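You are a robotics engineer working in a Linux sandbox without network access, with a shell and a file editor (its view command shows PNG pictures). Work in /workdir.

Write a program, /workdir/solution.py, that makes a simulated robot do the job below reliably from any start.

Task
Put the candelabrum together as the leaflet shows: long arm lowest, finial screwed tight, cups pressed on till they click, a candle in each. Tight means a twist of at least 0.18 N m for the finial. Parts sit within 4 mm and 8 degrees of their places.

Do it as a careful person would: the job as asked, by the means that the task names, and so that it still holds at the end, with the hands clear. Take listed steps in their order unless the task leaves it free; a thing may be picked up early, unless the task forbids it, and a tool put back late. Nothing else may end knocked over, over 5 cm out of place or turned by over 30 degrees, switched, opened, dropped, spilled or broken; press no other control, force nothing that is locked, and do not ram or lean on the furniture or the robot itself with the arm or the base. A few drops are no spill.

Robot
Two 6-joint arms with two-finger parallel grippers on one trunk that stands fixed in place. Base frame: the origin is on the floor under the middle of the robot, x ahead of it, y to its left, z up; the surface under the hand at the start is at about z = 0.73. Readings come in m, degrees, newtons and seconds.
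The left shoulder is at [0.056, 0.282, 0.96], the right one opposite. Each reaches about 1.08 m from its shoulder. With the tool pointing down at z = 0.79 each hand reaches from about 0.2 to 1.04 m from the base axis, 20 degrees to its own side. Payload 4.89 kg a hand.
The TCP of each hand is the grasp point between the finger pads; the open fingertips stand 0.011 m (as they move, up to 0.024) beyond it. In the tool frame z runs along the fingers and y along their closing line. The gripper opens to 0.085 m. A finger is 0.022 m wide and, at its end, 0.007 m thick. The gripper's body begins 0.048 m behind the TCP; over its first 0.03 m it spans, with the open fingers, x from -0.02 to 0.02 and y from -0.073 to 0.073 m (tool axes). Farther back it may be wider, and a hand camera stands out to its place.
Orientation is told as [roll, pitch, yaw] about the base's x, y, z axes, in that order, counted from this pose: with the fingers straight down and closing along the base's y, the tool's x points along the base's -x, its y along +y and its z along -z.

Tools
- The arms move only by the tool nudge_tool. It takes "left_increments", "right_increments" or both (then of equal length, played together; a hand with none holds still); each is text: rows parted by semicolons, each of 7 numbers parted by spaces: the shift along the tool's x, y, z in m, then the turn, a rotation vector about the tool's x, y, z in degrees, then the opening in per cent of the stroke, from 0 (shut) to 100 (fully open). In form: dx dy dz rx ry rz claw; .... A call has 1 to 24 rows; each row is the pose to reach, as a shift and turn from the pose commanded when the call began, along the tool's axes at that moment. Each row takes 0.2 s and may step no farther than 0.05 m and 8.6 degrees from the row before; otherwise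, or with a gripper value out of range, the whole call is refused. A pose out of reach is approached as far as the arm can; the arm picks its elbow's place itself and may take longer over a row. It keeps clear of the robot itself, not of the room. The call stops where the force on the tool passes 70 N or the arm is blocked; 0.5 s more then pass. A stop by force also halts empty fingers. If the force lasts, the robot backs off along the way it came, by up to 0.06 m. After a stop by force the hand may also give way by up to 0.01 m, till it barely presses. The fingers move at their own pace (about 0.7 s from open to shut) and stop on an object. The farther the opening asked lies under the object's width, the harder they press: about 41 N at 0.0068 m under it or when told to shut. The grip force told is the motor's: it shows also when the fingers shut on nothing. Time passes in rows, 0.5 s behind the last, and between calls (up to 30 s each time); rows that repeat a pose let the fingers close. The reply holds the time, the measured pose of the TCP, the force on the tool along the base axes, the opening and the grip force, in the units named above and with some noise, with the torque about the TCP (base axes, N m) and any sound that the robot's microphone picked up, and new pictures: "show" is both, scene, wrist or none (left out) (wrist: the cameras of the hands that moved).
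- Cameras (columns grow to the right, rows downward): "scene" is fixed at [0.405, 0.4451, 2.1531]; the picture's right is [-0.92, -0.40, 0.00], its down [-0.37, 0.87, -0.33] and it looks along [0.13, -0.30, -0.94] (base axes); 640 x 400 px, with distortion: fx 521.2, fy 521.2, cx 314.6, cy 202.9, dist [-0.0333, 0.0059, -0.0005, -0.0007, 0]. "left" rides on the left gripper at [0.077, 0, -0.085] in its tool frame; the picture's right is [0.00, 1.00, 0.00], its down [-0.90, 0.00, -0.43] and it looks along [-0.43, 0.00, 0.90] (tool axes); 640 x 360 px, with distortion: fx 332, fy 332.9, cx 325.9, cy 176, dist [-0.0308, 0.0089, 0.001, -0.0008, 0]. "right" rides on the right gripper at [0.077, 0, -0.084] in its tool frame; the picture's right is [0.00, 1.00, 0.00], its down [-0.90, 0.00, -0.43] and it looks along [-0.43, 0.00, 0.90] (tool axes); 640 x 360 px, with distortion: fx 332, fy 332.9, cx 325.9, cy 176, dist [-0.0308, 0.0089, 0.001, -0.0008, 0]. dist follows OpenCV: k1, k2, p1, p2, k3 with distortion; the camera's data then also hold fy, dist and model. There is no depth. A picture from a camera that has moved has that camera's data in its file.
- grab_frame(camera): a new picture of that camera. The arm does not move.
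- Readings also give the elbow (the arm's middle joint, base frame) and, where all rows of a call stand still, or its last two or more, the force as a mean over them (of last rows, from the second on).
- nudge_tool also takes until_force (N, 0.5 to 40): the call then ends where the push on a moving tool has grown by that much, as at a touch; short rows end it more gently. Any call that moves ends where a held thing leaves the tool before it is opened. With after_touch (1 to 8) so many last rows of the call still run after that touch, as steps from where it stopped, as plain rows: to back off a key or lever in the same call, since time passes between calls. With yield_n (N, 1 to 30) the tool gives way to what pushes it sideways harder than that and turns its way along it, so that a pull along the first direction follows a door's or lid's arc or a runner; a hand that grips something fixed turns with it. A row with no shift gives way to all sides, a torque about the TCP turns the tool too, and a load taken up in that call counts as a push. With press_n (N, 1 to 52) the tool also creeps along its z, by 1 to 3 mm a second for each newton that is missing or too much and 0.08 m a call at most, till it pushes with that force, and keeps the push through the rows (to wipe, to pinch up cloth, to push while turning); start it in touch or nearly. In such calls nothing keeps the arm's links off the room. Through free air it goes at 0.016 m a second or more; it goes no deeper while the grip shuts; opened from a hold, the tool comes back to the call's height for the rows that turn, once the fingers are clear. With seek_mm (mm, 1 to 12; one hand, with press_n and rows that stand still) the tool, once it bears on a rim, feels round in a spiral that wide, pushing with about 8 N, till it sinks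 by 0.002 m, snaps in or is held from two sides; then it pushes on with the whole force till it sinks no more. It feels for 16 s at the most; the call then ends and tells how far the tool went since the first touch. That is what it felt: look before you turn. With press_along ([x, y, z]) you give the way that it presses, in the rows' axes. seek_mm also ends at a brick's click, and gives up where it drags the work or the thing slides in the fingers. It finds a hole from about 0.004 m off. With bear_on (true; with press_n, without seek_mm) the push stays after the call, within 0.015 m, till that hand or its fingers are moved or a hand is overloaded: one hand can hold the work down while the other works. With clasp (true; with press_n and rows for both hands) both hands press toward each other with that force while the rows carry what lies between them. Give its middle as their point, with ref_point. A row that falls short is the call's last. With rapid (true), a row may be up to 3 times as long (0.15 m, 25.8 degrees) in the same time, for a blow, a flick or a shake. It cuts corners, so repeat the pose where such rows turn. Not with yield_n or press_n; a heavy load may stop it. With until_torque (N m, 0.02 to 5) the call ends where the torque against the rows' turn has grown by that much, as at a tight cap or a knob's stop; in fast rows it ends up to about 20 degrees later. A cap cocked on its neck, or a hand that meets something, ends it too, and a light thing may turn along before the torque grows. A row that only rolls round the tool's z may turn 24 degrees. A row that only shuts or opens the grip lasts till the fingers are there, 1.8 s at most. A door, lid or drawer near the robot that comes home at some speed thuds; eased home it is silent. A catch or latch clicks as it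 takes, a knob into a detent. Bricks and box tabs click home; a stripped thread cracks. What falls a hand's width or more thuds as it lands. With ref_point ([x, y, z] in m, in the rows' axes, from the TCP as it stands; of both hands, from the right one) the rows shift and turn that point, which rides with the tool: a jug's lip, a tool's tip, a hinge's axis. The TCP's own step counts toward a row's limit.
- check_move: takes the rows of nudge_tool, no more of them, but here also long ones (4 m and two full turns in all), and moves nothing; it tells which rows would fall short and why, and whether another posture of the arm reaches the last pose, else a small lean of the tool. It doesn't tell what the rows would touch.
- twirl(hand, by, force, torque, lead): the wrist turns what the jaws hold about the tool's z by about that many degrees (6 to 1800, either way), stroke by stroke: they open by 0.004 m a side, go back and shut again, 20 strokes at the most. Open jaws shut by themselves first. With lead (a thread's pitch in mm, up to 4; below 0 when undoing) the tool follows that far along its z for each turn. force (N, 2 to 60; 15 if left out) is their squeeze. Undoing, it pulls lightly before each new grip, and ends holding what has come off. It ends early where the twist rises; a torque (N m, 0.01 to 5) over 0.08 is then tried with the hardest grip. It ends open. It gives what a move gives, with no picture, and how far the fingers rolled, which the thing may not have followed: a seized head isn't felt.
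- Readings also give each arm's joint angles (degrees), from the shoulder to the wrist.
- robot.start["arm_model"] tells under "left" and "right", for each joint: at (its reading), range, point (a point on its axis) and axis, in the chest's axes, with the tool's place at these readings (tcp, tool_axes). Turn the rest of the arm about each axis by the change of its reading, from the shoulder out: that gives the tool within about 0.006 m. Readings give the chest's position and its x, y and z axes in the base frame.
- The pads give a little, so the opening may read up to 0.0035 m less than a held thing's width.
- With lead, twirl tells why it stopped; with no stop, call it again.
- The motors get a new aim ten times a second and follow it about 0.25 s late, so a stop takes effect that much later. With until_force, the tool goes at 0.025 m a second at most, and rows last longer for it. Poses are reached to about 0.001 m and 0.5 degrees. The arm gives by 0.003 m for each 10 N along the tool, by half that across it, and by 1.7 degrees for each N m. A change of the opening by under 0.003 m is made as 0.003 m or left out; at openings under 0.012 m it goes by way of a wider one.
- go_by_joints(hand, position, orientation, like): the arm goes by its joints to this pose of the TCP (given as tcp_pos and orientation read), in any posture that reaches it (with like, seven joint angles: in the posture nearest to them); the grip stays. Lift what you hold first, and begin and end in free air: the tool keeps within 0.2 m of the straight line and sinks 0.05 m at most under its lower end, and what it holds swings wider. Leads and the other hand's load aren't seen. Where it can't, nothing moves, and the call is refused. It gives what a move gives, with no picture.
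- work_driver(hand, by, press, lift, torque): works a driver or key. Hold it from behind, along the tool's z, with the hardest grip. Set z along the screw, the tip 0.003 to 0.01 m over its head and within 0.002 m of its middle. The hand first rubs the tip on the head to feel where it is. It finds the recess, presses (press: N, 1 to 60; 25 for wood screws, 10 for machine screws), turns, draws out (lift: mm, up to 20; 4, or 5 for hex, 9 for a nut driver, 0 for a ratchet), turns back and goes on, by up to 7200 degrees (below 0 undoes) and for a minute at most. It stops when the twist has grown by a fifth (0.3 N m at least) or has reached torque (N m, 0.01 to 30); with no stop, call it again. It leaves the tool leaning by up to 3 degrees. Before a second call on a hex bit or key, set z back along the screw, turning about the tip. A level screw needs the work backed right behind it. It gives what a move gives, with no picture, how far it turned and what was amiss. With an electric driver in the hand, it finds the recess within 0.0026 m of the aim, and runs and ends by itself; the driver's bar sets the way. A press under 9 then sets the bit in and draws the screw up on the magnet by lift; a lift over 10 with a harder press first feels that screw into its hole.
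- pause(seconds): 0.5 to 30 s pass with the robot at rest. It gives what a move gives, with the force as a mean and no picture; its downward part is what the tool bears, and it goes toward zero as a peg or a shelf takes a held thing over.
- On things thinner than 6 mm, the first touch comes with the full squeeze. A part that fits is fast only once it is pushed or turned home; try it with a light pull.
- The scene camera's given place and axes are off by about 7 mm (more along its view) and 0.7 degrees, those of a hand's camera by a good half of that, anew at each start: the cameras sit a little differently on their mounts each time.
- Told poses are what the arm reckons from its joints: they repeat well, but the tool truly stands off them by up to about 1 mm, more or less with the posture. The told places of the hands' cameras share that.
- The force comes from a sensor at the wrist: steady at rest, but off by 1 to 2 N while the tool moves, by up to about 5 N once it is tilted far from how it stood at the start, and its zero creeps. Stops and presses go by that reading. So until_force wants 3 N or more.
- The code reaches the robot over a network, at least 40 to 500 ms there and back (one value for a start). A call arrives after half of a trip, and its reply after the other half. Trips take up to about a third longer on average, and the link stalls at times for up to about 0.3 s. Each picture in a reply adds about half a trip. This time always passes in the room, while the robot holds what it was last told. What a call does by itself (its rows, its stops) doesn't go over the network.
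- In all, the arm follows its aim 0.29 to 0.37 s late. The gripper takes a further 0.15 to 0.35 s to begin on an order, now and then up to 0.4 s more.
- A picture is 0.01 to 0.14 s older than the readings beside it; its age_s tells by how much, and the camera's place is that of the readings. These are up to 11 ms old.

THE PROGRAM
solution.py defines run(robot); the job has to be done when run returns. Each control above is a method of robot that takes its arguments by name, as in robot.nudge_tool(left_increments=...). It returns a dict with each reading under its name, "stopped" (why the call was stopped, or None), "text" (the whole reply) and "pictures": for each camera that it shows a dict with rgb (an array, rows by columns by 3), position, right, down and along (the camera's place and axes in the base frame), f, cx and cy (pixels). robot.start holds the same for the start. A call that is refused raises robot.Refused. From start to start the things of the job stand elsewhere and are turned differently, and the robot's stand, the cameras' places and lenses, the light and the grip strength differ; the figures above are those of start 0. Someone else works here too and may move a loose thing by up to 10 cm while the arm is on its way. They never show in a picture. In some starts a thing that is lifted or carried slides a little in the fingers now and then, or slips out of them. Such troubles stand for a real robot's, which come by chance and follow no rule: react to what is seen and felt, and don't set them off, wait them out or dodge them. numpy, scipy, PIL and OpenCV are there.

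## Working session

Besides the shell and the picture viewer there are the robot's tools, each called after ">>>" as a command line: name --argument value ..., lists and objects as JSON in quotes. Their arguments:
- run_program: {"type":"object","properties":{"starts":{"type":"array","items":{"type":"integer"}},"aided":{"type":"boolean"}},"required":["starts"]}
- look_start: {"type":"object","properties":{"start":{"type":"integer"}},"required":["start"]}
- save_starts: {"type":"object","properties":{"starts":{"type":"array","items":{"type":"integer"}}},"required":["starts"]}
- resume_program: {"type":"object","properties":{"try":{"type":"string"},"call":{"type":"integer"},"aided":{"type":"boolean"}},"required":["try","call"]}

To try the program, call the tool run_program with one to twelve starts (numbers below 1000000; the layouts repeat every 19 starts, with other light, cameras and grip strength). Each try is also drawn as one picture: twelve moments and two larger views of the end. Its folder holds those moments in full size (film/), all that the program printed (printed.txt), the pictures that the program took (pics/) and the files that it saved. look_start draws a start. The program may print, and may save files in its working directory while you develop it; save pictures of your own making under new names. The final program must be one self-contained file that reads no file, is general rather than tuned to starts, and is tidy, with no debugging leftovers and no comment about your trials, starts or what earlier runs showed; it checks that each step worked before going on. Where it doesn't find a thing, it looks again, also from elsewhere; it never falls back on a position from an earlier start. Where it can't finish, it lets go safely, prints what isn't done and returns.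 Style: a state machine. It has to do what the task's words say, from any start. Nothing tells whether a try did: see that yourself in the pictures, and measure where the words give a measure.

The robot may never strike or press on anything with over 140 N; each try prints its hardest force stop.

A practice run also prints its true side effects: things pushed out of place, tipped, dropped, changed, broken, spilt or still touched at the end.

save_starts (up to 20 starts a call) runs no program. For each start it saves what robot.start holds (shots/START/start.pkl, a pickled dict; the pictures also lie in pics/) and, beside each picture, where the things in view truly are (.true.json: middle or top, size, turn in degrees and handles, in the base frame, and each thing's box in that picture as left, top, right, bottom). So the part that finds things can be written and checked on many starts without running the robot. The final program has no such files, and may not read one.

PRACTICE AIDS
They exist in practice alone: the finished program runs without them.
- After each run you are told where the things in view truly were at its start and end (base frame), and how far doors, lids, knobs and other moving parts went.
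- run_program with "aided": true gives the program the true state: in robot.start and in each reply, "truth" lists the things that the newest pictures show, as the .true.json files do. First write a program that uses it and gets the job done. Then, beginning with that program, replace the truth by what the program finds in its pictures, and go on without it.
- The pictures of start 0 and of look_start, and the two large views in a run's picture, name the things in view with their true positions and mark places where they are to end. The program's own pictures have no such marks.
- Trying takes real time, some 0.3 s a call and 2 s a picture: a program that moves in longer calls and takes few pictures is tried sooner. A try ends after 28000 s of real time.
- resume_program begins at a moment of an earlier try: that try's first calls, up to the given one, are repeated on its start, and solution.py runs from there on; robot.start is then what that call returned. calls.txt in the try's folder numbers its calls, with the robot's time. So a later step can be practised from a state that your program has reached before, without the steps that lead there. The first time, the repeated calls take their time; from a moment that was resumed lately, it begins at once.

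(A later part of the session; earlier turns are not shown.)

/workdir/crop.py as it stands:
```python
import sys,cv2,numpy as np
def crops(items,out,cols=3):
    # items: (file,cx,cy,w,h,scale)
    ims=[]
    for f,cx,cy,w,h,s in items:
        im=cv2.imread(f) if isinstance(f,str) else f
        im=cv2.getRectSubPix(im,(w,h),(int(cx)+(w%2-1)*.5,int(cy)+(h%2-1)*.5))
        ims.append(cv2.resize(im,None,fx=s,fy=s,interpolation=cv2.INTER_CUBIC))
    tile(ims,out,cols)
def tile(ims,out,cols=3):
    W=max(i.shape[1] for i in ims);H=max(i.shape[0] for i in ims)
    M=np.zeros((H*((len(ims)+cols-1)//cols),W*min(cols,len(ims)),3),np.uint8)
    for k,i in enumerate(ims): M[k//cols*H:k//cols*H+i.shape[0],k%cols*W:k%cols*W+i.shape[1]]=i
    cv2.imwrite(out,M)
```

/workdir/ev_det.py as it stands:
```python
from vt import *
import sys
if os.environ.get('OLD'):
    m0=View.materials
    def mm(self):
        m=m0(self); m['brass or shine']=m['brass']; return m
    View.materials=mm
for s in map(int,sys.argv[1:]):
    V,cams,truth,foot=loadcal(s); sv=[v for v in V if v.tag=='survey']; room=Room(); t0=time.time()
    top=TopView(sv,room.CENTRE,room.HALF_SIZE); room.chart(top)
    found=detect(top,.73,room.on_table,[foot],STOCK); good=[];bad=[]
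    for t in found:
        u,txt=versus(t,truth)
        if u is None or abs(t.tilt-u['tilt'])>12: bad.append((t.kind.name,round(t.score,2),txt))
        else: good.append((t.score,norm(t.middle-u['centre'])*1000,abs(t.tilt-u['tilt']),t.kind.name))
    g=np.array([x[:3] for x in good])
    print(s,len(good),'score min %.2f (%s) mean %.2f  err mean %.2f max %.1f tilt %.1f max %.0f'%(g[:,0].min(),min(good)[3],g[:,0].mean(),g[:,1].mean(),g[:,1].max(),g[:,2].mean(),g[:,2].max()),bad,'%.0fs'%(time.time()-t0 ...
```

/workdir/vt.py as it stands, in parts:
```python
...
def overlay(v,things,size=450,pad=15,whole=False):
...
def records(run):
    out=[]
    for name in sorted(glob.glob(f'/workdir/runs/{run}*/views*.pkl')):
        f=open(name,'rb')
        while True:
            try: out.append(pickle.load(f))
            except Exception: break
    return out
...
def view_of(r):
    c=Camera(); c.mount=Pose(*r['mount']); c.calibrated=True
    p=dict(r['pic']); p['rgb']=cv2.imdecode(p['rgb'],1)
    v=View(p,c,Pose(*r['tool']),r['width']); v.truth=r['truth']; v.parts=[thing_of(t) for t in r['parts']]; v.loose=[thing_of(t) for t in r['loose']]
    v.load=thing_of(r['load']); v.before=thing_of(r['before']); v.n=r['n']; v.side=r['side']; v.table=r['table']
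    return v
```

```bash
cd /workdir && export OMP_NUM_THREADS=1; (timeout 560 python ev_det.py 100 101 102 103 104 105 > /tmp/d1 2>&1 &  timeout 560 python ev_det.py 106 108 109 111 112 114 > /tmp/d2 2>&1; wait); cat /tmp/d1 /tmp/d2 | cut -c1-200
```

```text
100 15 score min 0.65 (candle) mean 0.76  err mean 0.91 max 1.9 tilt 1.3 max 4 [] 15s
101 15 score min 0.62 (candle) mean 0.74  err mean 1.07 max 1.8 tilt 1.3 max 3 [] 14s
102 15 score min 0.64 (finial) mean 0.76  err mean 1.05 max 1.6 tilt 1.4 max 6 [] 16s
103 15 score min 0.65 (candle) mean 0.78  err mean 1.08 max 1.7 tilt 1.4 max 5 [] 15s
104 15 score min 0.67 (candle) mean 0.79  err mean 1.34 max 1.9 tilt 1.1 max 4 [] 14s
105 15 score min 0.66 (candle) mean 0.80  err mean 0.63 max 1.1 tilt 1.2 max 3 [] 13s
106 15 score min 0.63 (finial) mean 0.78  err mean 0.71 max 1.2 tilt 1.0 max 2 [] 15s
108 14 score min 0.60 (finial) mean 0.76  err mean 1.13 max 2.1 tilt 1.1 max 3 [('cup', np.float64(0.5), 'err [-0.  -3.5 -0.6] yaw -8 tilt 72/90')] 14s
109 15 score min 0.58 (cup) mean 0.74  err mean 1.13 max 1.6 tilt 1.2 max 4 [] 14s
111 15 score min 0.58 (long arm) mean 0.76  err mean 0.99 max 1.9 tilt 1.0 max 3 [] 16s
112 15 score min 0.67 (candle) mean 0.81  err mean 0.63 max 1.3 tilt 1.4 max 3 [] 12s
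114 15 score min 0.68 (candle) mean 0.81  err mean 0.75 max 1.2 tilt 1.2 max 4 [] 14s
```

>>> run_program --starts '[219,220,222,223,224,225,229,230,212,213,214,215]' --aided true

```text
start 219: the program ran to its end; ended at 2019 s after 1372 calls; force stops 0; side effects: none; picture: runs/021_start219/film.png
truly, at the start (base frame, m): candelabrum foot middle [0.541, -0.075, 0.785], turned -138.0 degrees; long arm middle [0.663, 0.156, 0.761], turned 65.0 degrees; short arm middle [0.543, 0.168, 0.766], turned 60.0 degrees; drip pan middle [0.487, 0.326, 0.751], turned -100.0 degrees; dinner candle middle [0.485, -0.42, 0.788], turned -90.0 degrees; drip pan middle [0.476, 0.261, 0.751], turned -100.0 degrees; dinner candle middle [0.542, -0.42, 0.788], turned -90.0 degrees; drip pan middle [0.464, 0.196, 0.751], turned -100.0 degrees; dinner candle middle [0.599, -0.42, 0.788], turned -90.0 degrees; drip pan middle [0.453, 0.131, 0.751], turned -100.0 degrees; dinner candle middle [0.656, -0.42, 0.788], turned -90.0 degrees; finial middle [0.468, -0.279, 0.751], turned 1.0 degrees; candle cup middle [0.46, -0.339, 0.752], turned -15.0 degrees; candle cup middle [0.584, -0.251, 0.752], turned 31.0 degrees; candle cup middle [0.729, -0.229, 0.744], turned 152.0 degrees; candle cup middle [0.789, -0.359, 0.745], turned 15.0 degrees
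truly, at the end (base frame, m): candelabrum foot middle [0.541, -0.075, 0.785], turned -138.0 degrees; long arm middle [0.54, -0.075, 0.823], turned -49.0 degrees; short arm middle [0.54, -0.074, 0.842], turned 42.0 degrees; drip pan middle [0.591, -0.029, 0.861], turned 180.0 degrees; dinner candle middle [0.61, -0.153, 0.902], turned -64.0 degrees; drip pan middle [0.471, 0.004, 0.837], turned -158.0 degrees; dinner candle middle [0.591, -0.029, 0.926], turned -51.0 degrees; drip pan middle [0.489, -0.119, 0.861], turned -122.0 degrees; dinner candle middle [0.49, -0.119, 0.926], turned -48.0 degrees; drip pan middle [0.609, -0.154, 0.837], turned -129.0 degrees; dinner candle middle [0.471, 0.004, 0.902], turned -48.0 degrees; finial middle [0.541, -0.075, 0.848], turned -112.0 degrees; candle cup middle [0.591, -0.029, 0.878], turned -142.0 degrees; candle cup middle [0.471, 0.004, 0.854], turned 116.0 degrees; candle cup middle [0.61, -0.154, 0.854], turned 87.0 degrees; candle cup middle [0.49, -0.119, 0.878], turned 98.0 degrees
The candelabrum is together.

start 220: the program ran to its end; ended at 2256 s after 1506 calls; force stops 0; side effects: none; picture: runs/021_start220/film.png
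truly, at the start (base frame, m): candelabrum foot middle [0.806, 0.001, 0.785], turned 110.0 degrees; long arm middle [0.797, 0.258, 0.761], turned -84.0 degrees; short arm middle [0.699, 0.311, 0.766], turned -97.0 degrees; drip pan middle [0.661, 0.41, 0.751], turned -104.0 degrees; dinner candle middle [0.625, -0.339, 0.788], turned -97.0 degrees; drip pan middle [0.645, 0.346, 0.751], turned -104.0 degrees; dinner candle middle [0.682, -0.345, 0.788], turned -97.0 degrees; drip pan middle [0.629, 0.282, 0.751], turned -104.0 degrees; dinner candle middle [0.738, -0.351, 0.788], turned -97.0 degrees; drip pan middle [0.613, 0.218, 0.751], turned -104.0 degrees; dinner candle middle [0.795, -0.358, 0.788], turned -97.0 degrees; finial middle [0.66, -0.215, 0.751], turned -101.0 degrees; candle cup middle [0.768, -0.137, 0.744], turned 31.0 degrees; candle cup middle [0.667, -0.164, 0.752], turned 42.0 degrees; candle cup middle [0.895, -0.283, 0.744], turned 166.0 degrees; candle cup middle [0.883, -0.147, 0.744], turned -165.0 degrees
truly, at the end (base frame, m): candelabrum foot middle [0.806, 0.0, 0.785], turned 110.0 degrees; long arm middle [0.806, 0.0, 0.823], turned -70.0 degrees; short arm middle [0.806, 0.0, 0.842], turned -160.0 degrees; drip pan middle [0.869, 0.024, 0.861], turned -166.0 degrees; dinner candle middle [0.625, -0.339, 0.788], turned -97.0 degrees; drip pan middle [0.769, 0.099, 0.837], turned -162.0 degrees; dinner candle middle [0.682, -0.345, 0.788], turned -97.0 degrees; drip pan middle [0.742, -0.023, 0.861], turned -145.0 degrees; dinner candle middle [0.738, -0.352, 0.788], turned -97.0 degrees; drip pan middle [0.842, -0.098, 0.837], turned -142.0 degrees; dinner candle middle [0.795, -0.358, 0.788], turned -97.0 degrees; finial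 middle [0.806, 0.0, 0.848], turned -110.0 degrees; candle cup middle [0.77, 0.099, 0.854], turned 7.0 degrees; candle cup middle [0.87, 0.024, 0.879], turned -121.0 degrees; candle cup middle [0.842, -0.098, 0.854], turned -36.0 degrees; candle cup middle [0.742, -0.023, 0.879], turned -128.0 degrees
Trouble in the step 'hover over a part and measure it': there is no clear way for the right hand.
Trouble in the step 'hover over a part and measure it': there is no clear way for the right hand.
Trouble in the step 'decide on the next step': no cup is in sight.
Trouble in the step 'press cups home': the cup is out of reach on its seat.
Trouble in the step 'press cups home': the cup is out of reach on its seat.
Trouble in the step 'press cups home': the cup is out of reach on its seat.
Trouble in the step 'press cups home': the cup is out of reach on its seat.
Not done: 2 x cup not made fast; 4 x candle not put on.

start 222: the program ran to its end; ended at 1780 s after 1245 calls; force stops 0; side effects: none; picture: runs/021_start222/film.png
truly, at the start (base frame, m): candelabrum foot middle [0.709, -0.129, 0.785], turned 122.0 degrees; long arm middle [0.703, 0.07, 0.761], turned 40.0 degrees; short arm middle [0.627, 0.236, 0.766], turned -91.0 degrees; drip pan middle [0.523, 0.283, 0.751], turned -84.0 degrees; dinner candle middle [0.535, -0.42, 0.788], turned -90.0 degrees; drip pan middle [0.53, 0.217, 0.751], turned -84.0 degrees; dinner candle middle [0.592, -0.42, 0.788], turned -90.0 degrees; drip pan middle [0.537, 0.152, 0.751], turned -84.0 degrees; dinner candle middle [0.649, -0.42, 0.788], turned -90.0 degrees; drip pan middle [0.543, 0.086, 0.751], turned -84.0 degrees; dinner candle middle [0.706, -0.42, 0.788], turned -90.0 degrees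; finial middle [0.639, -0.275, 0.751], turned -57.0 degrees; candle cup middle [0.54, -0.327, 0.752], turned -121.0 degrees; candle cup middle [0.513, -0.241, 0.752], turned 163.0 degrees; candle cup middle [0.672, -0.347, 0.752], turned 9.0 degrees; candle cup middle [0.784, -0.37, 0.744], turned 122.0 degrees
truly, at the end (base frame, m): candelabrum foot middle [0.709, -0.129, 0.785], turned 122.0 degrees; long arm middle [0.709, -0.129, 0.823], turned -59.0 degrees; short arm middle [0.709, -0.129, 0.842], turned -149.0 degrees; drip pan middle [0.651, -0.164, 0.861], turned -152.0 degrees; dinner candle middle [0.767, -0.093, 0.926], turned -59.0 degrees; drip pan middle [0.654, -0.039, 0.837], turned -60.0 degrees; dinner candle middle [0.763, -0.219, 0.902], turned -75.0 degrees; drip pan middle [0.762, -0.219, 0.837], turned -142.0 degrees; dinner candle middle [0.655, -0.039, 0.902], turned -59.0 degrees; drip pan middle [0.766, -0.094, 0.861], turned -129.0 degrees; dinner candle middle [0.65, -0.164, 0.926], turned -69.0 degrees; finial middle [0.709, -0.129, 0.848], turned -88.0 degrees; candle cup middle [0.767, -0.094, 0.878], turned -133.0 degrees; candle cup middle [0.763, -0.219, 0.854], turned 157.0 degrees; candle cup middle [0.655, -0.039, 0.854], turned 100.0 degrees; candle cup middle [0.651, -0.164, 0.878], turned -116.0 degrees
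The candelabrum is together.

start 223: the program ran to its end; ended at 337 s after 176 calls; force stops 0; side effects: none; picture: runs/021_start223/film.png
truly, at the start (base frame, m): candelabrum foot middle [0.768, -0.108, 0.785], turned -118.0 degrees; long arm middle [0.92, 0.119, 0.757], turned -75.0 degrees; short arm middle [0.785, 0.239, 0.766], turned 89.0 degrees; drip pan middle [0.698, 0.284, 0.751], turned -90.0 degrees; dinner candle middle [0.678, -0.431, 0.788], turned -90.0 degrees; drip pan middle [0.698, 0.218, 0.751], turned -90.0 degrees; dinner candle middle [0.735, -0.431, 0.788], turned -90.0 degrees; drip pan middle [0.698, 0.152, 0.751], turned -90.0 degrees; dinner candle middle [0.792, -0.431, 0.788], turned -90.0 degrees; drip pan middle [0.698, 0.086, 0.751], turned -90.0 degrees; dinner candle middle [0.849, -0.431, 0.788], turned -90.0 degrees; finial middle [0.657, -0.293, 0.751], turned 102.0 degrees; candle cup middle [0.658, -0.384, 0.752], turned 17.0 degrees; candle cup middle [0.767, -0.34, 0.752], turned -127.0 degrees; candle cup middle [0.916, -0.231, 0.744], turned 3.0 degrees; candle cup middle [0.962, -0.322, 0.744], turned -64.0 degrees
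truly, at the end (base frame, m): candelabrum foot middle [0.768, -0.108, 0.785], turned -118.0 degrees; long arm middle [0.768, -0.108, 0.823], turned -117.0 degrees; short arm middle [0.785, 0.239, 0.766], turned 89.0 degrees; drip pan middle [0.698, 0.284, 0.751], turned -90.0 degrees; dinner candle middle [0.678, -0.431, 0.788], turned -90.0 degrees; drip pan middle [0.698, 0.218, 0.751], turned -90.0 degrees; dinner candle middle [0.735, -0.431, 0.788], turned -90.0 degrees; drip pan middle [0.698, 0.152, 0.751], turned -90.0 degrees; dinner candle middle [0.792, -0.431, 0.788], turned -90.0 degrees; drip pan middle [0.698, 0.086, 0.751], turned -90.0 degrees; dinner candle middle [0.849, -0.431, 0.788], turned -90.0 degrees; finial middle [0.657, -0.293, 0.751], turned 102.0 degrees; candle cup middle [0.658, -0.384, 0.752], turned 17.0 degrees; candle cup middle [0.767, -0.34, 0.752], turned -127.0 degrees; candle cup middle [0.916, -0.231, 0.744], turned 3.0 degrees; candle cup middle [0.962, -0.322, 0.744], turned -64.0 degrees
Trouble in the step 'lower it onto its seat': the candelabrum is not where it stood.
Trouble in the step 'free the hands after a trouble': there is no place to put the long arm down.
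Trouble in the step 'free the hands after a trouble': there is no place to put the long arm down.
Trouble in the step 'free the hands after a trouble': there is no place to put the long arm down.
Trouble in the step 'free the hands after a trouble': there is no place to put the long arm down.
Not done: 1 x long arm not put on; 1 x short arm not put on; 1 x finial not put on; 4 x drip pan not put on; 4 x cup not put on; 4 x candle not put on.

start 224: the program ran to its end; ended at 2348 s after 1423 calls; force stops 0; side effects: none; picture: runs/021_start224/film.png
truly, at the start (base frame, m): candelabrum foot middle [0.576, 0.047, 0.785], turned -158.0 degrees; long arm middle [0.691, 0.328, 0.761], turned 112.0 degrees; short arm middle [0.578, 0.334, 0.766], turned -79.0 degrees; drip pan middle [0.476, 0.415, 0.751], turned -79.0 degrees; dinner candle middle [0.485, -0.27, 0.788], turned -90.0 degrees; drip pan middle [0.488, 0.35, 0.751], turned -79.0 degrees; dinner candle middle [0.542, -0.27, 0.788], turned -90.0 degrees; drip pan middle [0.501, 0.285, 0.751], turned -79.0 degrees; dinner candle middle [0.599, -0.27, 0.788], turned -90.0 degrees; drip pan middle [0.514, 0.221, 0.751], turned -79.0 degrees; dinner candle middle [0.656, -0.27, 0.788], turned -90.0 degrees; finial middle [0.504, -0.103, 0.751], turned -29.0 degrees; candle cup middle [0.479, -0.172, 0.752], turned 147.0 degrees; candle cup middle [0.441, -0.307, 0.744], turned 8.0 degrees; candle cup middle [0.742, -0.081, 0.744], turned 133.0 degrees; candle cup middle [0.685, -0.226, 0.752], turned -9.0 degrees
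truly, at the end (base frame, m): candelabrum foot middle [0.576, 0.047, 0.785], turned -158.0 degrees; long arm middle [0.576, 0.047, 0.823], turned 112.0 degrees; short arm middle [0.576, 0.047, 0.842], turned 22.0 degrees; drip pan middle [0.639, 0.072, 0.861], turned -162.0 degrees; dinner candle middle [0.64, 0.072, 0.926], turned -65.0 degrees; drip pan middle [0.513, 0.022, 0.861], turned -100.0 degrees; dinner candle middle [0.616, -0.05, 0.902], turned -68.0 degrees; drip pan middle [0.537, 0.144, 0.837], turned -55.0 degrees; dinner candle middle [0.537, 0.145, 0.902], turned -52.0 degrees; drip pan middle [0.615, -0.05, 0.837], turned -64.0 degrees; dinner candle middle [0.513, 0.022, 0.926], turned -53.0 degrees; finial middle [0.576, 0.047, 0.848], turned -137.0 degrees; candle cup middle [0.616, -0.05, 0.854], turned -150.0 degrees; candle cup middle [0.536, 0.144, 0.854], turned 111.0 degrees; candle cup middle [0.639, 0.072, 0.878], turned 136.0 degrees; candle cup middle [0.513, 0.022, 0.878], turned 141.0 degrees
Trouble in the step 'take it and lift it': the fingers shut to 0 mm, which is not the cup's width.
The candelabrum is together.

start 225: the program ran to its end; ended at 1936 s after 1223 calls; force stops 0; side effects: none; picture: runs/021_start225/film.png
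truly, at the start (base frame, m): candelabrum foot middle [0.775, 0.071, 0.785], turned 42.0 degrees; long arm middle [0.802, 0.344, 0.761], turned -88.0 degrees; short arm middle [0.732, 0.375, 0.766], turned -73.0 degrees; drip pan middle [0.638, 0.436, 0.751], turned -88.0 degrees; dinner candle middle [0.635, -0.27, 0.788], turned -90.0 degrees; drip pan middle [0.641, 0.37, 0.751], turned -88.0 degrees; dinner candle middle [0.692, -0.27, 0.788], turned -90.0 degrees; drip pan middle [0.644, 0.304, 0.751], turned -88.0 degrees; dinner candle middle [0.749, -0.27, 0.788], turned -90.0 degrees; drip pan middle [0.646, 0.238, 0.751], turned -88.0 degrees; dinner candle middle [0.806, -0.27, 0.788], turned -90.0 degrees; finial middle [0.564, -0.248, 0.74], turned -119.0 degrees; candle cup middle [0.635, -0.135, 0.752], turned -19.0 degrees; candle cup middle [0.692, -0.2, 0.756], turned 0.0 degrees; candle cup middle [0.791, -0.178, 0.752], turned 67.0 degrees; candle cup middle [0.885, -0.081, 0.744], turned 17.0 degrees
truly, at the end (base frame, m): candelabrum foot middle [0.775, 0.071, 0.785], turned 42.0 degrees; long arm middle [0.775, 0.071, 0.823], turned 132.0 degrees; short arm middle [0.775, 0.071, 0.842], turned 41.0 degrees; drip pan middle [0.826, 0.115, 0.861], turned -153.0 degrees; dinner candle middle [0.635, -0.27, 0.788], turned -90.0 degrees; drip pan middle [0.705, 0.149, 0.837], turned -123.0 degrees; dinner candle middle [0.692, -0.27, 0.788], turned -90.0 degrees; drip pan middle [0.723, 0.026, 0.861], turned -65.0 degrees; dinner candle middle [0.749, -0.27, 0.788], turned -90.0 degrees; drip pan middle [0.844, -0.008, 0.837], turned -66.0 degrees; dinner candle middle [0.806, -0.27, 0.788], turned -90.0 degrees; finial middle [0.775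, 0.071, 0.848], turned 92.0 degrees; candle cup middle [0.826, 0.115, 0.879], turned 29.0 degrees; candle cup middle [0.845, -0.008, 0.855], turned 41.0 degrees; candle cup middle [0.724, 0.026, 0.879], turned -125.0 degrees; candle cup middle [0.706, 0.149, 0.855], turned 29.0 degrees
Trouble in the step 'press cups home': the cup is out of reach on its seat.
Trouble in the step 'press cups home': the cup is out of reach on its seat.
Trouble in the step 'press cups home': the cup is out of reach on its seat.
Trouble in the step 'press cups home': the cup is out of reach on its seat.
Not done: 4 x cup not made fast; 4 x candle not put on.

start 229: the program ran to its end; ended at 1545 s after 878 calls; force stops 0; side effects: none; picture: runs/021_start229/film.png
truly, at the start (base frame, m): candelabrum foot middle [0.571, -0.087, 0.785], turned -16.0 degrees; long arm middle [0.658, 0.134, 0.761], turned -75.0 degrees; short arm middle [0.558, 0.383, 0.765], turned 95.0 degrees; drip pan middle [0.476, 0.331, 0.751], turned -88.0 degrees; dinner candle middle [0.475, -0.385, 0.788], turned -87.0 degrees; drip pan middle [0.478, 0.265, 0.751], turned -88.0 degrees; dinner candle middle [0.532, -0.382, 0.788], turned -87.0 degrees; drip pan middle [0.481, 0.2, 0.751], turned -88.0 degrees; dinner candle middle [0.589, -0.378, 0.788], turned -87.0 degrees; drip pan middle [0.484, 0.134, 0.751], turned -88.0 degrees; dinner candle middle [0.646, -0.375, 0.788], turned -87.0 degrees; finial middle [0.489, -0.222, 0.751], turned -137.0 degrees; candle cup middle [0.451, -0.296, 0.752], turned -24.0 degrees; candle cup middle [0.503, -0.272, 0.752], turned -86.0 degrees; candle cup middle [0.625, -0.289, 0.752], turned 76.0 degrees; candle cup middle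 [0.752, -0.276, 0.744], turned 106.0 degrees
truly, at the end (base frame, m): 
Trouble in the step 'bring it over its goal': the drip pan slipped out of the right hand.
Trouble in the step 'decide on the next step': no drip pan can be got at.
Trouble in the step 'decide on the next step': no drip pan can be got at.
Trouble in the step 'decide on the next step': no drip pan can be got at.
Trouble in the step 'decide on the next step': no drip pan can be got at.
Not done: 1 x drip pan not put on; 4 x cup not put on; 4 x candle not put on.

start 230: the program ran to its end; ended at 1624 s after 964 calls; force stops 0; side effects: none; picture: runs/021_start230/film.png
truly, at the start (base frame, m): candelabrum foot middle [0.599, -0.046, 0.785], turned -173.0 degrees; long arm middle [0.726, 0.18, 0.761], turned 91.0 degrees; short arm middle [0.632, 0.212, 0.766], turned -78.0 degrees; drip pan middle [0.519, 0.308, 0.751], turned -85.0 degrees; dinner candle middle [0.535, -0.42, 0.788], turned -90.0 degrees; drip pan middle [0.525, 0.242, 0.751], turned -85.0 degrees; dinner candle middle [0.592, -0.42, 0.788], turned -90.0 degrees; drip pan middle [0.532, 0.177, 0.751], turned -85.0 degrees; dinner candle middle [0.649, -0.42, 0.788], turned -90.0 degrees; drip pan middle [0.538, 0.111, 0.751], turned -85.0 degrees; dinner candle middle [0.706, -0.42, 0.788], turned -90.0 degrees; finial middle [0.502, -0.282, 0.751], turned -8.0 degrees; candle cup middle [0.447, -0.196, 0.745], turned 141.0 degrees; candle cup middle [0.552, -0.296, 0.752], turned -127.0 degrees; candle cup middle [0.679, -0.201, 0.744], turned 74.0 degrees; candle cup middle [0.736, -0.378, 0.752], turned 141.0 degrees
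truly, at the end (base frame, m): candelabrum foot middle [0.599, -0.046, 0.785], turned -173.0 degrees; long arm middle [0.599, -0.046, 0.823], turned 97.0 degrees; short arm middle [0.599, -0.046, 0.842], turned -173.0 degrees; drip pan middle [0.585, 0.058, 0.837], turned -138.0 degrees; dinner candle middle [0.535, -0.42, 0.788], turned -90.0 degrees; drip pan middle [0.612, -0.149, 0.837], turned -79.0 degrees; dinner candle middle [0.592, -0.42, 0.788], turned -90.0 degrees; drip pan middle [0.666, -0.037, 0.861], turned -62.0 degrees; dinner candle middle [0.649, -0.42, 0.788], turned -90.0 degrees; drip pan middle [0.531, -0.054, 0.861], turned -122.0 degrees; dinner candle middle [0.706, -0.42, 0.788], turned -90.0 degrees; finial middle [0.599, -0.046, 0.848], turned -140.0 degrees; candle cup middle [0.447, -0.196, 0.745], turned 141.0 degrees; candle cup middle [0.666, -0.037, 0.879], turned -128.0 degrees; candle cup middle [0.679, -0.201, 0.744], turned 74.0 degrees; candle cup middle [0.732, -0.373, 0.752], turned 142.0 degrees
Trouble in the step 'take it and lift it': the left hand did not arrive: it fell short.
Trouble in the step 'take it and lift it': the left hand did not arrive: it fell short.
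Trouble in the step 'take it and lift it': the left hand did not arrive: it fell short.
Trouble in the step 'take it and lift it': the left hand did not arrive: it fell short.
Not done: 3 x cup not put on; 1 x cup not made fast; 4 x candle not put on.

start 212: the program ran to its end; ended at 2257 s after 1298 calls; force stops 0; side effects: none; picture: runs/021_start212/film.png
truly, at the start (base frame, m): candelabrum foot middle [0.65, -0.061, 0.785], turned -105.0 degrees; long arm middle [0.64, 0.194, 0.761], turned -91.0 degrees; short arm middle [0.565, 0.195, 0.766], turned -91.0 degrees; drip pan middle [0.482, 0.295, 0.751], turned -91.0 degrees; dinner candle middle [0.485, -0.42, 0.788], turned -90.0 degrees; drip pan middle [0.481, 0.229, 0.751], turned -91.0 degrees; dinner candle middle [0.542, -0.42, 0.788], turned -90.0 degrees; drip pan middle [0.48, 0.163, 0.751], turned -91.0 degrees; dinner candle middle [0.599, -0.42, 0.788], turned -90.0 degrees; drip pan middle [0.479, 0.097, 0.751], turned -91.0 degrees; dinner candle middle [0.656, -0.42, 0.788], turned -90.0 degrees; finial middle [0.577, -0.35, 0.751], turned -43.0 degrees; candle cup middle [0.465, -0.295, 0.752], turned 178.0 degrees; candle cup middle [0.501, -0.244, 0.752], turned 9.0 degrees; candle cup middle [0.745, -0.228, 0.744], turned -7.0 degrees; candle cup middle [0.792, -0.321, 0.744], turned -119.0 degrees
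truly, at the end (base frame, m): candelabrum foot middle [0.65, -0.061, 0.785], turned -105.0 degrees; long arm middle [0.65, -0.06, 0.823], turned -105.0 degrees; short arm middle [0.65, -0.06, 0.842], turned 166.0 degrees; drip pan middle [0.676, 0.041, 0.837], turned -155.0 degrees; dinner candle middle [0.715, -0.077, 0.926], turned -60.0 degrees; drip pan middle [0.584, -0.043, 0.861], turned -98.0 degrees; dinner candle middle [0.677, 0.042, 0.902], turned -48.0 degrees; drip pan middle [0.623, -0.162, 0.837], turned -130.0 degrees; dinner candle middle [0.624, -0.162, 0.902], turned -58.0 degrees; drip pan middle [0.715, -0.077, 0.861], turned -67.0 degrees; dinner candle middle [0.584, -0.043, 0.926], turned -57.0 degrees; finial middle [0.65, -0.061, 0.848], turned -170.0 degrees; candle cup middle [0.623, -0.162, 0.854], turned -165.0 degrees; candle cup middle [0.584, -0.044, 0.878], turned 107.0 degrees; candle cup middle [0.677, 0.041, 0.854], turned 48.0 degrees; candle cup middle [0.716, -0.077, 0.878], turned -138.0 degrees
The candelabrum is together.

start 213: the program ran to its end; ended at 2606 s after 1585 calls; force stops 0; side effects: none; picture: runs/021_start213/film.png
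truly, at the start (base frame, m): candelabrum foot middle [0.677, -0.063, 0.785], turned -22.0 degrees; long arm middle [0.807, 0.182, 0.757], turned 66.0 degrees; short arm middle [0.668, 0.21, 0.766], turned -93.0 degrees; drip pan middle [0.588, 0.312, 0.751], turned -93.0 degrees; dinner candle middle [0.585, -0.42, 0.788], turned -90.0 degrees; drip pan middle [0.585, 0.246, 0.751], turned -93.0 degrees; dinner candle middle [0.642, -0.42, 0.788], turned -90.0 degrees; drip pan middle [0.582, 0.181, 0.751], turned -93.0 degrees; dinner candle middle [0.699, -0.42, 0.788], turned -90.0 degrees; drip pan middle [0.579, 0.115, 0.751], turned -93.0 degrees; dinner candle middle [0.756, -0.42, 0.788], turned -90.0 degrees; finial middle [0.522, -0.308, 0.743], turned 138.0 degrees; candle cup middle [0.627, -0.287, 0.752], turned 100.0 degrees; candle cup middle [0.677, -0.256, 0.752], turned 67.0 degrees; candle cup middle [0.757, -0.341, 0.752], turned -29.0 degrees; candle cup middle [0.834, -0.302, 0.744], turned -174.0 degrees
truly, at the end (base frame, m): candelabrum foot middle [0.677, -0.063, 0.785], turned -22.0 degrees; long arm middle [0.677, -0.063, 0.823], turned -112.0 degrees; short arm middle [0.677, -0.063, 0.842], turned 158.0 degrees; drip pan middle [0.716, 0.035, 0.837], turned -160.0 degrees; dinner candle middle [0.741, -0.088, 0.926], turned -65.0 degrees; drip pan middle [0.614, -0.037, 0.861], turned -86.0 degrees; dinner candle middle [0.715, 0.034, 0.902], turned -64.0 degrees; drip pan middle [0.638, -0.16, 0.837], turned -123.0 degrees; dinner candle middle [0.638, -0.16, 0.902], turned -63.0 degrees; drip pan middle [0.74, -0.088, 0.861], turned -128.0 degrees; dinner candle middle [0.614, -0.037, 0.926], turned -48.0 degrees; finial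 middle [0.677, -0.063, 0.848], turned 112.0 degrees; candle cup middle [0.638, -0.161, 0.854], turned 84.0 degrees; candle cup middle [0.716, 0.034, 0.854], turned 113.0 degrees; candle cup middle [0.614, -0.037, 0.878], turned 113.0 degrees; candle cup middle [0.74, -0.088, 0.878], turned -142.0 degrees
Trouble in the step 'take it and lift it': the finial slipped out of the right hand.
Trouble in the step 'take it and lift it': the finial slipped out of the right hand.
The candelabrum is together.

start 214: the program ran to its end; ended at 1918 s after 1260 calls; force stops 0; side effects: none; picture: runs/021_start214/film.png
truly, at the start (base frame, m): candelabrum foot middle [0.756, -0.06, 0.785], turned 117.0 degrees; long arm middle [0.905, 0.111, 0.754], turned -76.0 degrees; short arm middle [0.775, 0.178, 0.766], turned 70.0 degrees; drip pan middle [0.69, 0.302, 0.751], turned -97.0 degrees; dinner candle middle [0.685, -0.42, 0.788], turned -90.0 degrees; drip pan middle [0.682, 0.237, 0.751], turned -97.0 degrees; dinner candle middle [0.742, -0.42, 0.788], turned -90.0 degrees; drip pan middle [0.675, 0.171, 0.751], turned -97.0 degrees; dinner candle middle [0.799, -0.42, 0.788], turned -90.0 degrees; drip pan middle [0.667, 0.105, 0.751], turned -97.0 degrees; dinner candle middle [0.856, -0.42, 0.788], turned -90.0 degrees; finial middle [0.701, -0.293, 0.751], turned 92.0 degrees; candle cup middle [0.702, -0.241, 0.752], turned -15.0 degrees; candle cup middle [0.913, -0.477, 0.744], turned 166.0 degrees; candle cup middle [0.795, -0.308, 0.752], turned 136.0 degrees; candle cup middle [0.925, -0.304, 0.744], turned 126.0 degrees
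truly, at the end (base frame, m): candelabrum foot middle [0.757, -0.06, 0.785], turned 118.0 degrees; long arm middle [0.757, -0.06, 0.823], turned -62.0 degrees; short arm middle [0.758, -0.06, 0.842], turned 28.0 degrees; drip pan middle [0.709, 0.032, 0.837], turned -162.0 degrees; dinner candle middle [0.818, -0.029, 0.926], turned -48.0 degrees; drip pan middle [0.697, -0.092, 0.861], turned -160.0 degrees; dinner candle middle [0.806, -0.154, 0.902], turned -63.0 degrees; drip pan middle [0.817, -0.029, 0.861], turned -128.0 degrees; dinner candle middle [0.709, 0.033, 0.902], turned -45.0 degrees; drip pan middle [0.806, -0.154, 0.837], turned -160.0 degrees; dinner candle middle [0.697, -0.092, 0.926], turned -64.0 degrees; finial middle [0.757, -0.06, 0.848], turned 99.0 degrees; candle cup middle [0.818, -0.029, 0.878], turned -141.0 degrees; candle cup middle [0.697, -0.092, 0.878], turned -12.0 degrees; candle cup middle [0.806, -0.153, 0.854], turned -135.0 degrees; candle cup middle [0.709, 0.033, 0.854], turned -122.0 degrees
The candelabrum is together.

start 215: the program ran to its end; ended at 352 s after 233 calls; force stops 0; side effects: none; picture: runs/021_start215/film.png
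truly, at the start (base frame, m): candelabrum foot middle [0.66, -0.038, 0.785], turned 132.0 degrees; long arm middle [0.757, 0.193, 0.761], turned 79.0 degrees; short arm middle [0.671, 0.272, 0.766], turned -86.0 degrees; drip pan middle [0.611, 0.341, 0.751], turned -94.0 degrees; dinner candle middle [0.588, -0.38, 0.788], turned -88.0 degrees; drip pan middle [0.607, 0.275, 0.751], turned -94.0 degrees; dinner candle middle [0.645, -0.378, 0.788], turned -88.0 degrees; drip pan middle [0.603, 0.209, 0.751], turned -94.0 degrees; dinner candle middle [0.702, -0.375, 0.788], turned -88.0 degrees; drip pan middle [0.598, 0.143, 0.751], turned -94.0 degrees; dinner candle middle [0.759, -0.373, 0.788], turned -88.0 degrees; finial middle [0.563, -0.328, 0.751], turned -43.0 degrees; candle cup middle [0.597, -0.247, 0.752], turned -85.0 degrees; candle cup middle [0.682, -0.217, 0.752], turned -109.0 degrees; candle cup middle [0.851, -0.172, 0.744], turned 16.0 degrees; candle cup middle [0.772, -0.325, 0.752], turned -16.0 degrees
truly, at the end (base frame, m): candelabrum foot middle [0.66, -0.04, 0.785], turned 133.0 degrees; long arm middle [0.661, -0.039, 0.823], turned -46.0 degrees; short arm middle [0.671, 0.272, 0.766], turned -86.0 degrees; drip pan middle [0.611, 0.341, 0.751], turned -94.0 degrees; dinner candle middle [0.588, -0.38, 0.788], turned -88.0 degrees; drip pan middle [0.607, 0.275, 0.751], turned -94.0 degrees; dinner candle middle [0.645, -0.378, 0.788], turned -88.0 degrees; drip pan middle [0.603, 0.209, 0.751], turned -94.0 degrees; dinner candle middle [0.702, -0.375, 0.788], turned -88.0 degrees; drip pan middle [0.598, 0.143, 0.751], turned -94.0 degrees; dinner candle middle [0.759, -0.373, 0.788], turned -88.0 degrees; finial middle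 [0.563, -0.328, 0.751], turned -43.0 degrees; candle cup middle [0.597, -0.247, 0.752], turned -85.0 degrees; candle cup middle [0.682, -0.217, 0.752], turned -109.0 degrees; candle cup middle [0.851, -0.172, 0.744], turned 16.0 degrees; candle cup middle [0.772, -0.325, 0.752], turned -16.0 degrees
Trouble in the step 'lower it onto its seat': the long arm does not go onto its seat.
Trouble in the step 'free the hands after a trouble': there is no place to put the long arm down.
Trouble in the step 'free the hands after a trouble': there is no place to put the long arm down.
Trouble in the step 'free the hands after a trouble': there is no place to put the long arm down.
Trouble in the step 'free the hands after a trouble': there is no place to put the long arm down.
Not done: 1 x long arm not put on; 1 x short arm not put on; 1 x finial not put on; 4 x drip pan not put on; 4 x cup not put on; 4 x candle not put on.
```

```bash
cd /workdir && sed -n 2,18p runs/021_start223/log.txt | cut -c1-200; echo; sed -n 3,42p runs/021_start215/log.txt | cut -c1-220
```

```text
   found [('drip pan', 0.87, 3), ('cup', 0.87, 91), ('drip pan', 0.86, 2), ('drip pan', 0.85, 4), ('cup', 0.83, 91), ('drip pan', 0.83, 3), ('finial', 0.75, 90), ('cup', 0.72, 89), ('long arm', 0.71, 
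PLAN long arm tilt 16 left cost 13.1 [917.1 134.5 763.0] yaw -74 lean -31 -> seat [767.6 -107.2 799.8]
APPROACH #138 t=239 cpu=21
   v37 seen long arm 0.82 [920.7 119.2 756.3] tilt 15 err [0.7 0.2 -0.7] tilt 15/15 yaw -0.5 -> err [0.7 0.2 -0.7] tilt 15/15 yaw -0.5
   v38 load same 0.00 score 0.65 moved [-0.6 0.0 -0.7] 0.4 deg err [-0.1 0.2 0.2] tilt 15/14 yaw -0.3
CARRY #164 t=309 cpu=24
   v39 load same 0.72 score 0.65 moved [0.0 0.0 0.0] 0.0 deg err [0.5 0.2 0.0] tilt 15/14 yaw -0.3
INSERT #168 t=316 cpu=24
   v40 load same 0.45 score 0.63 moved [-0.1 -0.2 -0.1] 0.1 deg err [-0.4 1.0 0.1] tilt 0/1 yaw -0.4
   v40 follow 0.00 moved [0.0 0.0 0.0] err [-0.4 0.8 -0.2] tilt 0/0 yaw 0.5
!! TROUBLE #170 v41 INSERT the candelabrum is not where it stood
RECOVER #170 t=318 cpu=24
!! TROUBLE #170 v41 RECOVER there is no place to put the long arm down
RECOVER #170 t=318 cpu=24
!! TROUBLE #170 v41 RECOVER there is no place to put the long arm down
RECOVER #170 t=318 cpu=24
!! TROUBLE #170 v41 RECOVER there is no place to put the long arm down

PLAN long arm tilt 1 left cost 5.8 [757.3 192.4 763.0] yaw 79 lean 0 -> seat [660.2 -38.6 799.8]
APPROACH #145 t=192 cpu=21
   v39 seen long arm 0.81 [757.0 192.8 760.7] tilt 0 err [0.0 -0.2 -0.3] tilt 0/0 yaw 0.1 -> err [0.0 -0.2 -0.3] tilt 0/0 yaw 0.1
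   v40 load same 0.00 score 0.84 moved [-0.2 0.1 -0.7] 3.3 deg err [0.2 -0.0 0.3] tilt 3/0 yaw 0.1
CARRY #168 t=248 cpu=25
   v41 load same 0.90 score 0.84 moved [0.0 0.0 0.0] 0.0 deg err [0.1 -0.1 0.7] tilt 3/0 yaw -0.0
INSERT #172 t=256 cpu=26
   v42 load same 0.63 score 0.84 moved [0.0 0.0 0.0] 0.0 deg err [-0.4 0.1 0.1] tilt 0/3 yaw 0.1
   v42 follow 0.76 moved [0.5 0.4 0.3] err [0.7 -0.2 0.1] tilt 0/0 yaw 0.0
   v43 load same 0.63 score 0.84 moved [0.0 0.0 0.0] 0.0 deg err [0.3 0.9 0.7] tilt 0/3 yaw 0.1
   v43 follow 0.72 moved [-0.0 -0.1 -0.0] err [0.7 -0.3 0.1] tilt 0/0 yaw 0.0
   touch above goal 29.6 lat [-0.4 0.8] [-1.3, 0.1, -3.3]
   touch above goal 29.2 lat [-0.5 1.1] [-3.4, 2.3, -2.2]
   >> #188 nudge_tool ['the left tool went since the first touch: [-0.0007, 0.0007, -0.0108]', 'stopped in row 3 (left hand): it sank and bears again, or is held from two sides; the commanded pose is now the measured one
   v44 load same 0.62 score 0.84 moved [0.0 0.0 0.0] 0.0 deg err [0.1 -0.1 0.5] tilt 0/3 yaw -0.1
   v44 follow 0.77 moved [-0.1 0.2 -0.2] err [0.6 -0.1 -0.1] tilt 0/0 yaw 0.0
   v45 load same 0.64 score 0.84 moved [0.0 0.0 0.0] 0.0 deg err [0.1 0.5 0.0] tilt 0/3 yaw 0.2
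   v45 follow 0.73 moved [0.0 -0.1 0.1] err [0.6 -0.2 0.0] tilt 0/0 yaw 0.0
   touch above goal 29.8 lat [-0.5 0.8] [-1.2, 0.1, -3.2]
   touch above goal 30.0 lat [-0.3 0.6] [-3.5, 1.5, -2.1]
   >> #207 nudge_tool ['the left tool went since the first touch: [-0.0003, -0.001, -0.0116]', 'stopped in row 3 (left hand): it sank and bears again, or is held from two sides; the commanded pose is now the measured one
   v46 load same 0.59 score 0.84 moved [0.0 0.0 0.0] 0.0 deg err [-0.0 0.3 -0.2] tilt 0/3 yaw 0.0
   v46 follow 0.73 moved [-0.0 -2.0 -0.0] err [0.6 -0.2 0.0] tilt 0/0 yaw -1.0
   v47 load same 0.62 score 0.84 moved [0.0 0.0 0.0] 0.0 deg err [-0.2 0.1 0.7] tilt 0/3 yaw 0.1
   v47 follow 0.71 moved [-0.0 0.1 0.1] err [0.5 -0.1 0.1] tilt 0/0 yaw -1.0
   touch above goal 31.1 lat [0.2 0.5] [-1.9, 0.3, -2.4]
   touch above goal 29.2 lat [-0.3 1.5] [-2.1, 0.7, -2.3]
   >> #225 nudge_tool ['the left tool went since the first touch: [-0.0001, 0.0006, -0.0084]', 'stopped in row 3 (left hand): it sank and bears again, or is held from two sides; the commanded pose is now the measured one
!! TROUBLE #227 v48 INSERT the long arm does not go onto its seat
RECOVER #227 t=337 cpu=26
!! TROUBLE #227 v48 RECOVER there is no place to put the long arm down
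RECOVER #227 t=337 cpu=26
!! TROUBLE #227 v48 RECOVER there is no place to put the long arm down
RECOVER #227 t=337 cpu=26
!! TROUBLE #227 v48 RECOVER there is no place to put the long arm down
RECOVER #227 t=337 cpu=26
!! TROUBLE #227 v48 RECOVER there is no place to put the long arm down
FINISH #227 t=337 cpu=26
   touch above goal 96.7 lat [0.3 0.4] [-1.5, -0.5, -3.1]
```

```bash
cd /workdir && cat > a5.py <<'E'
from vt import *
ims=[]
for run,ks in (('021_start223',(38,39,40,41)),('021_start215',(39,40,41,42))):
    R=records(run); print([(r['n'],r['state']) for r in R[34:]])
    for k in ks:
        v=view_of(R[min(k,len(R)-1)]); ims.append(overlay(v,([v.load] if v.load else [])+v.parts,640,whole=True))
tile(ims,'v/a.png',2)
E
OMP_NUM_THREADS=1 python a5.py
```

```text
[(34, 'SURVEY'), (35, 'SURVEY'), (36, 'APPROACH'), (37, 'APPROACH'), (38, 'GRASP'), (39, 'CARRY'), (40, 'INSERT')]
[(34, 'SURVEY'), (35, 'SURVEY'), (36, 'SURVEY'), (37, 'SURVEY'), (38, 'APPROACH'), (39, 'APPROACH'), (40, 'GRASP'), (41, 'CARRY'), (42, 'INSERT'), (43, 'INSERT'), (44, 'INSERT'), (45, 'INSERT'), (46, 'INSERT'), (47, 'INSERT')]
```

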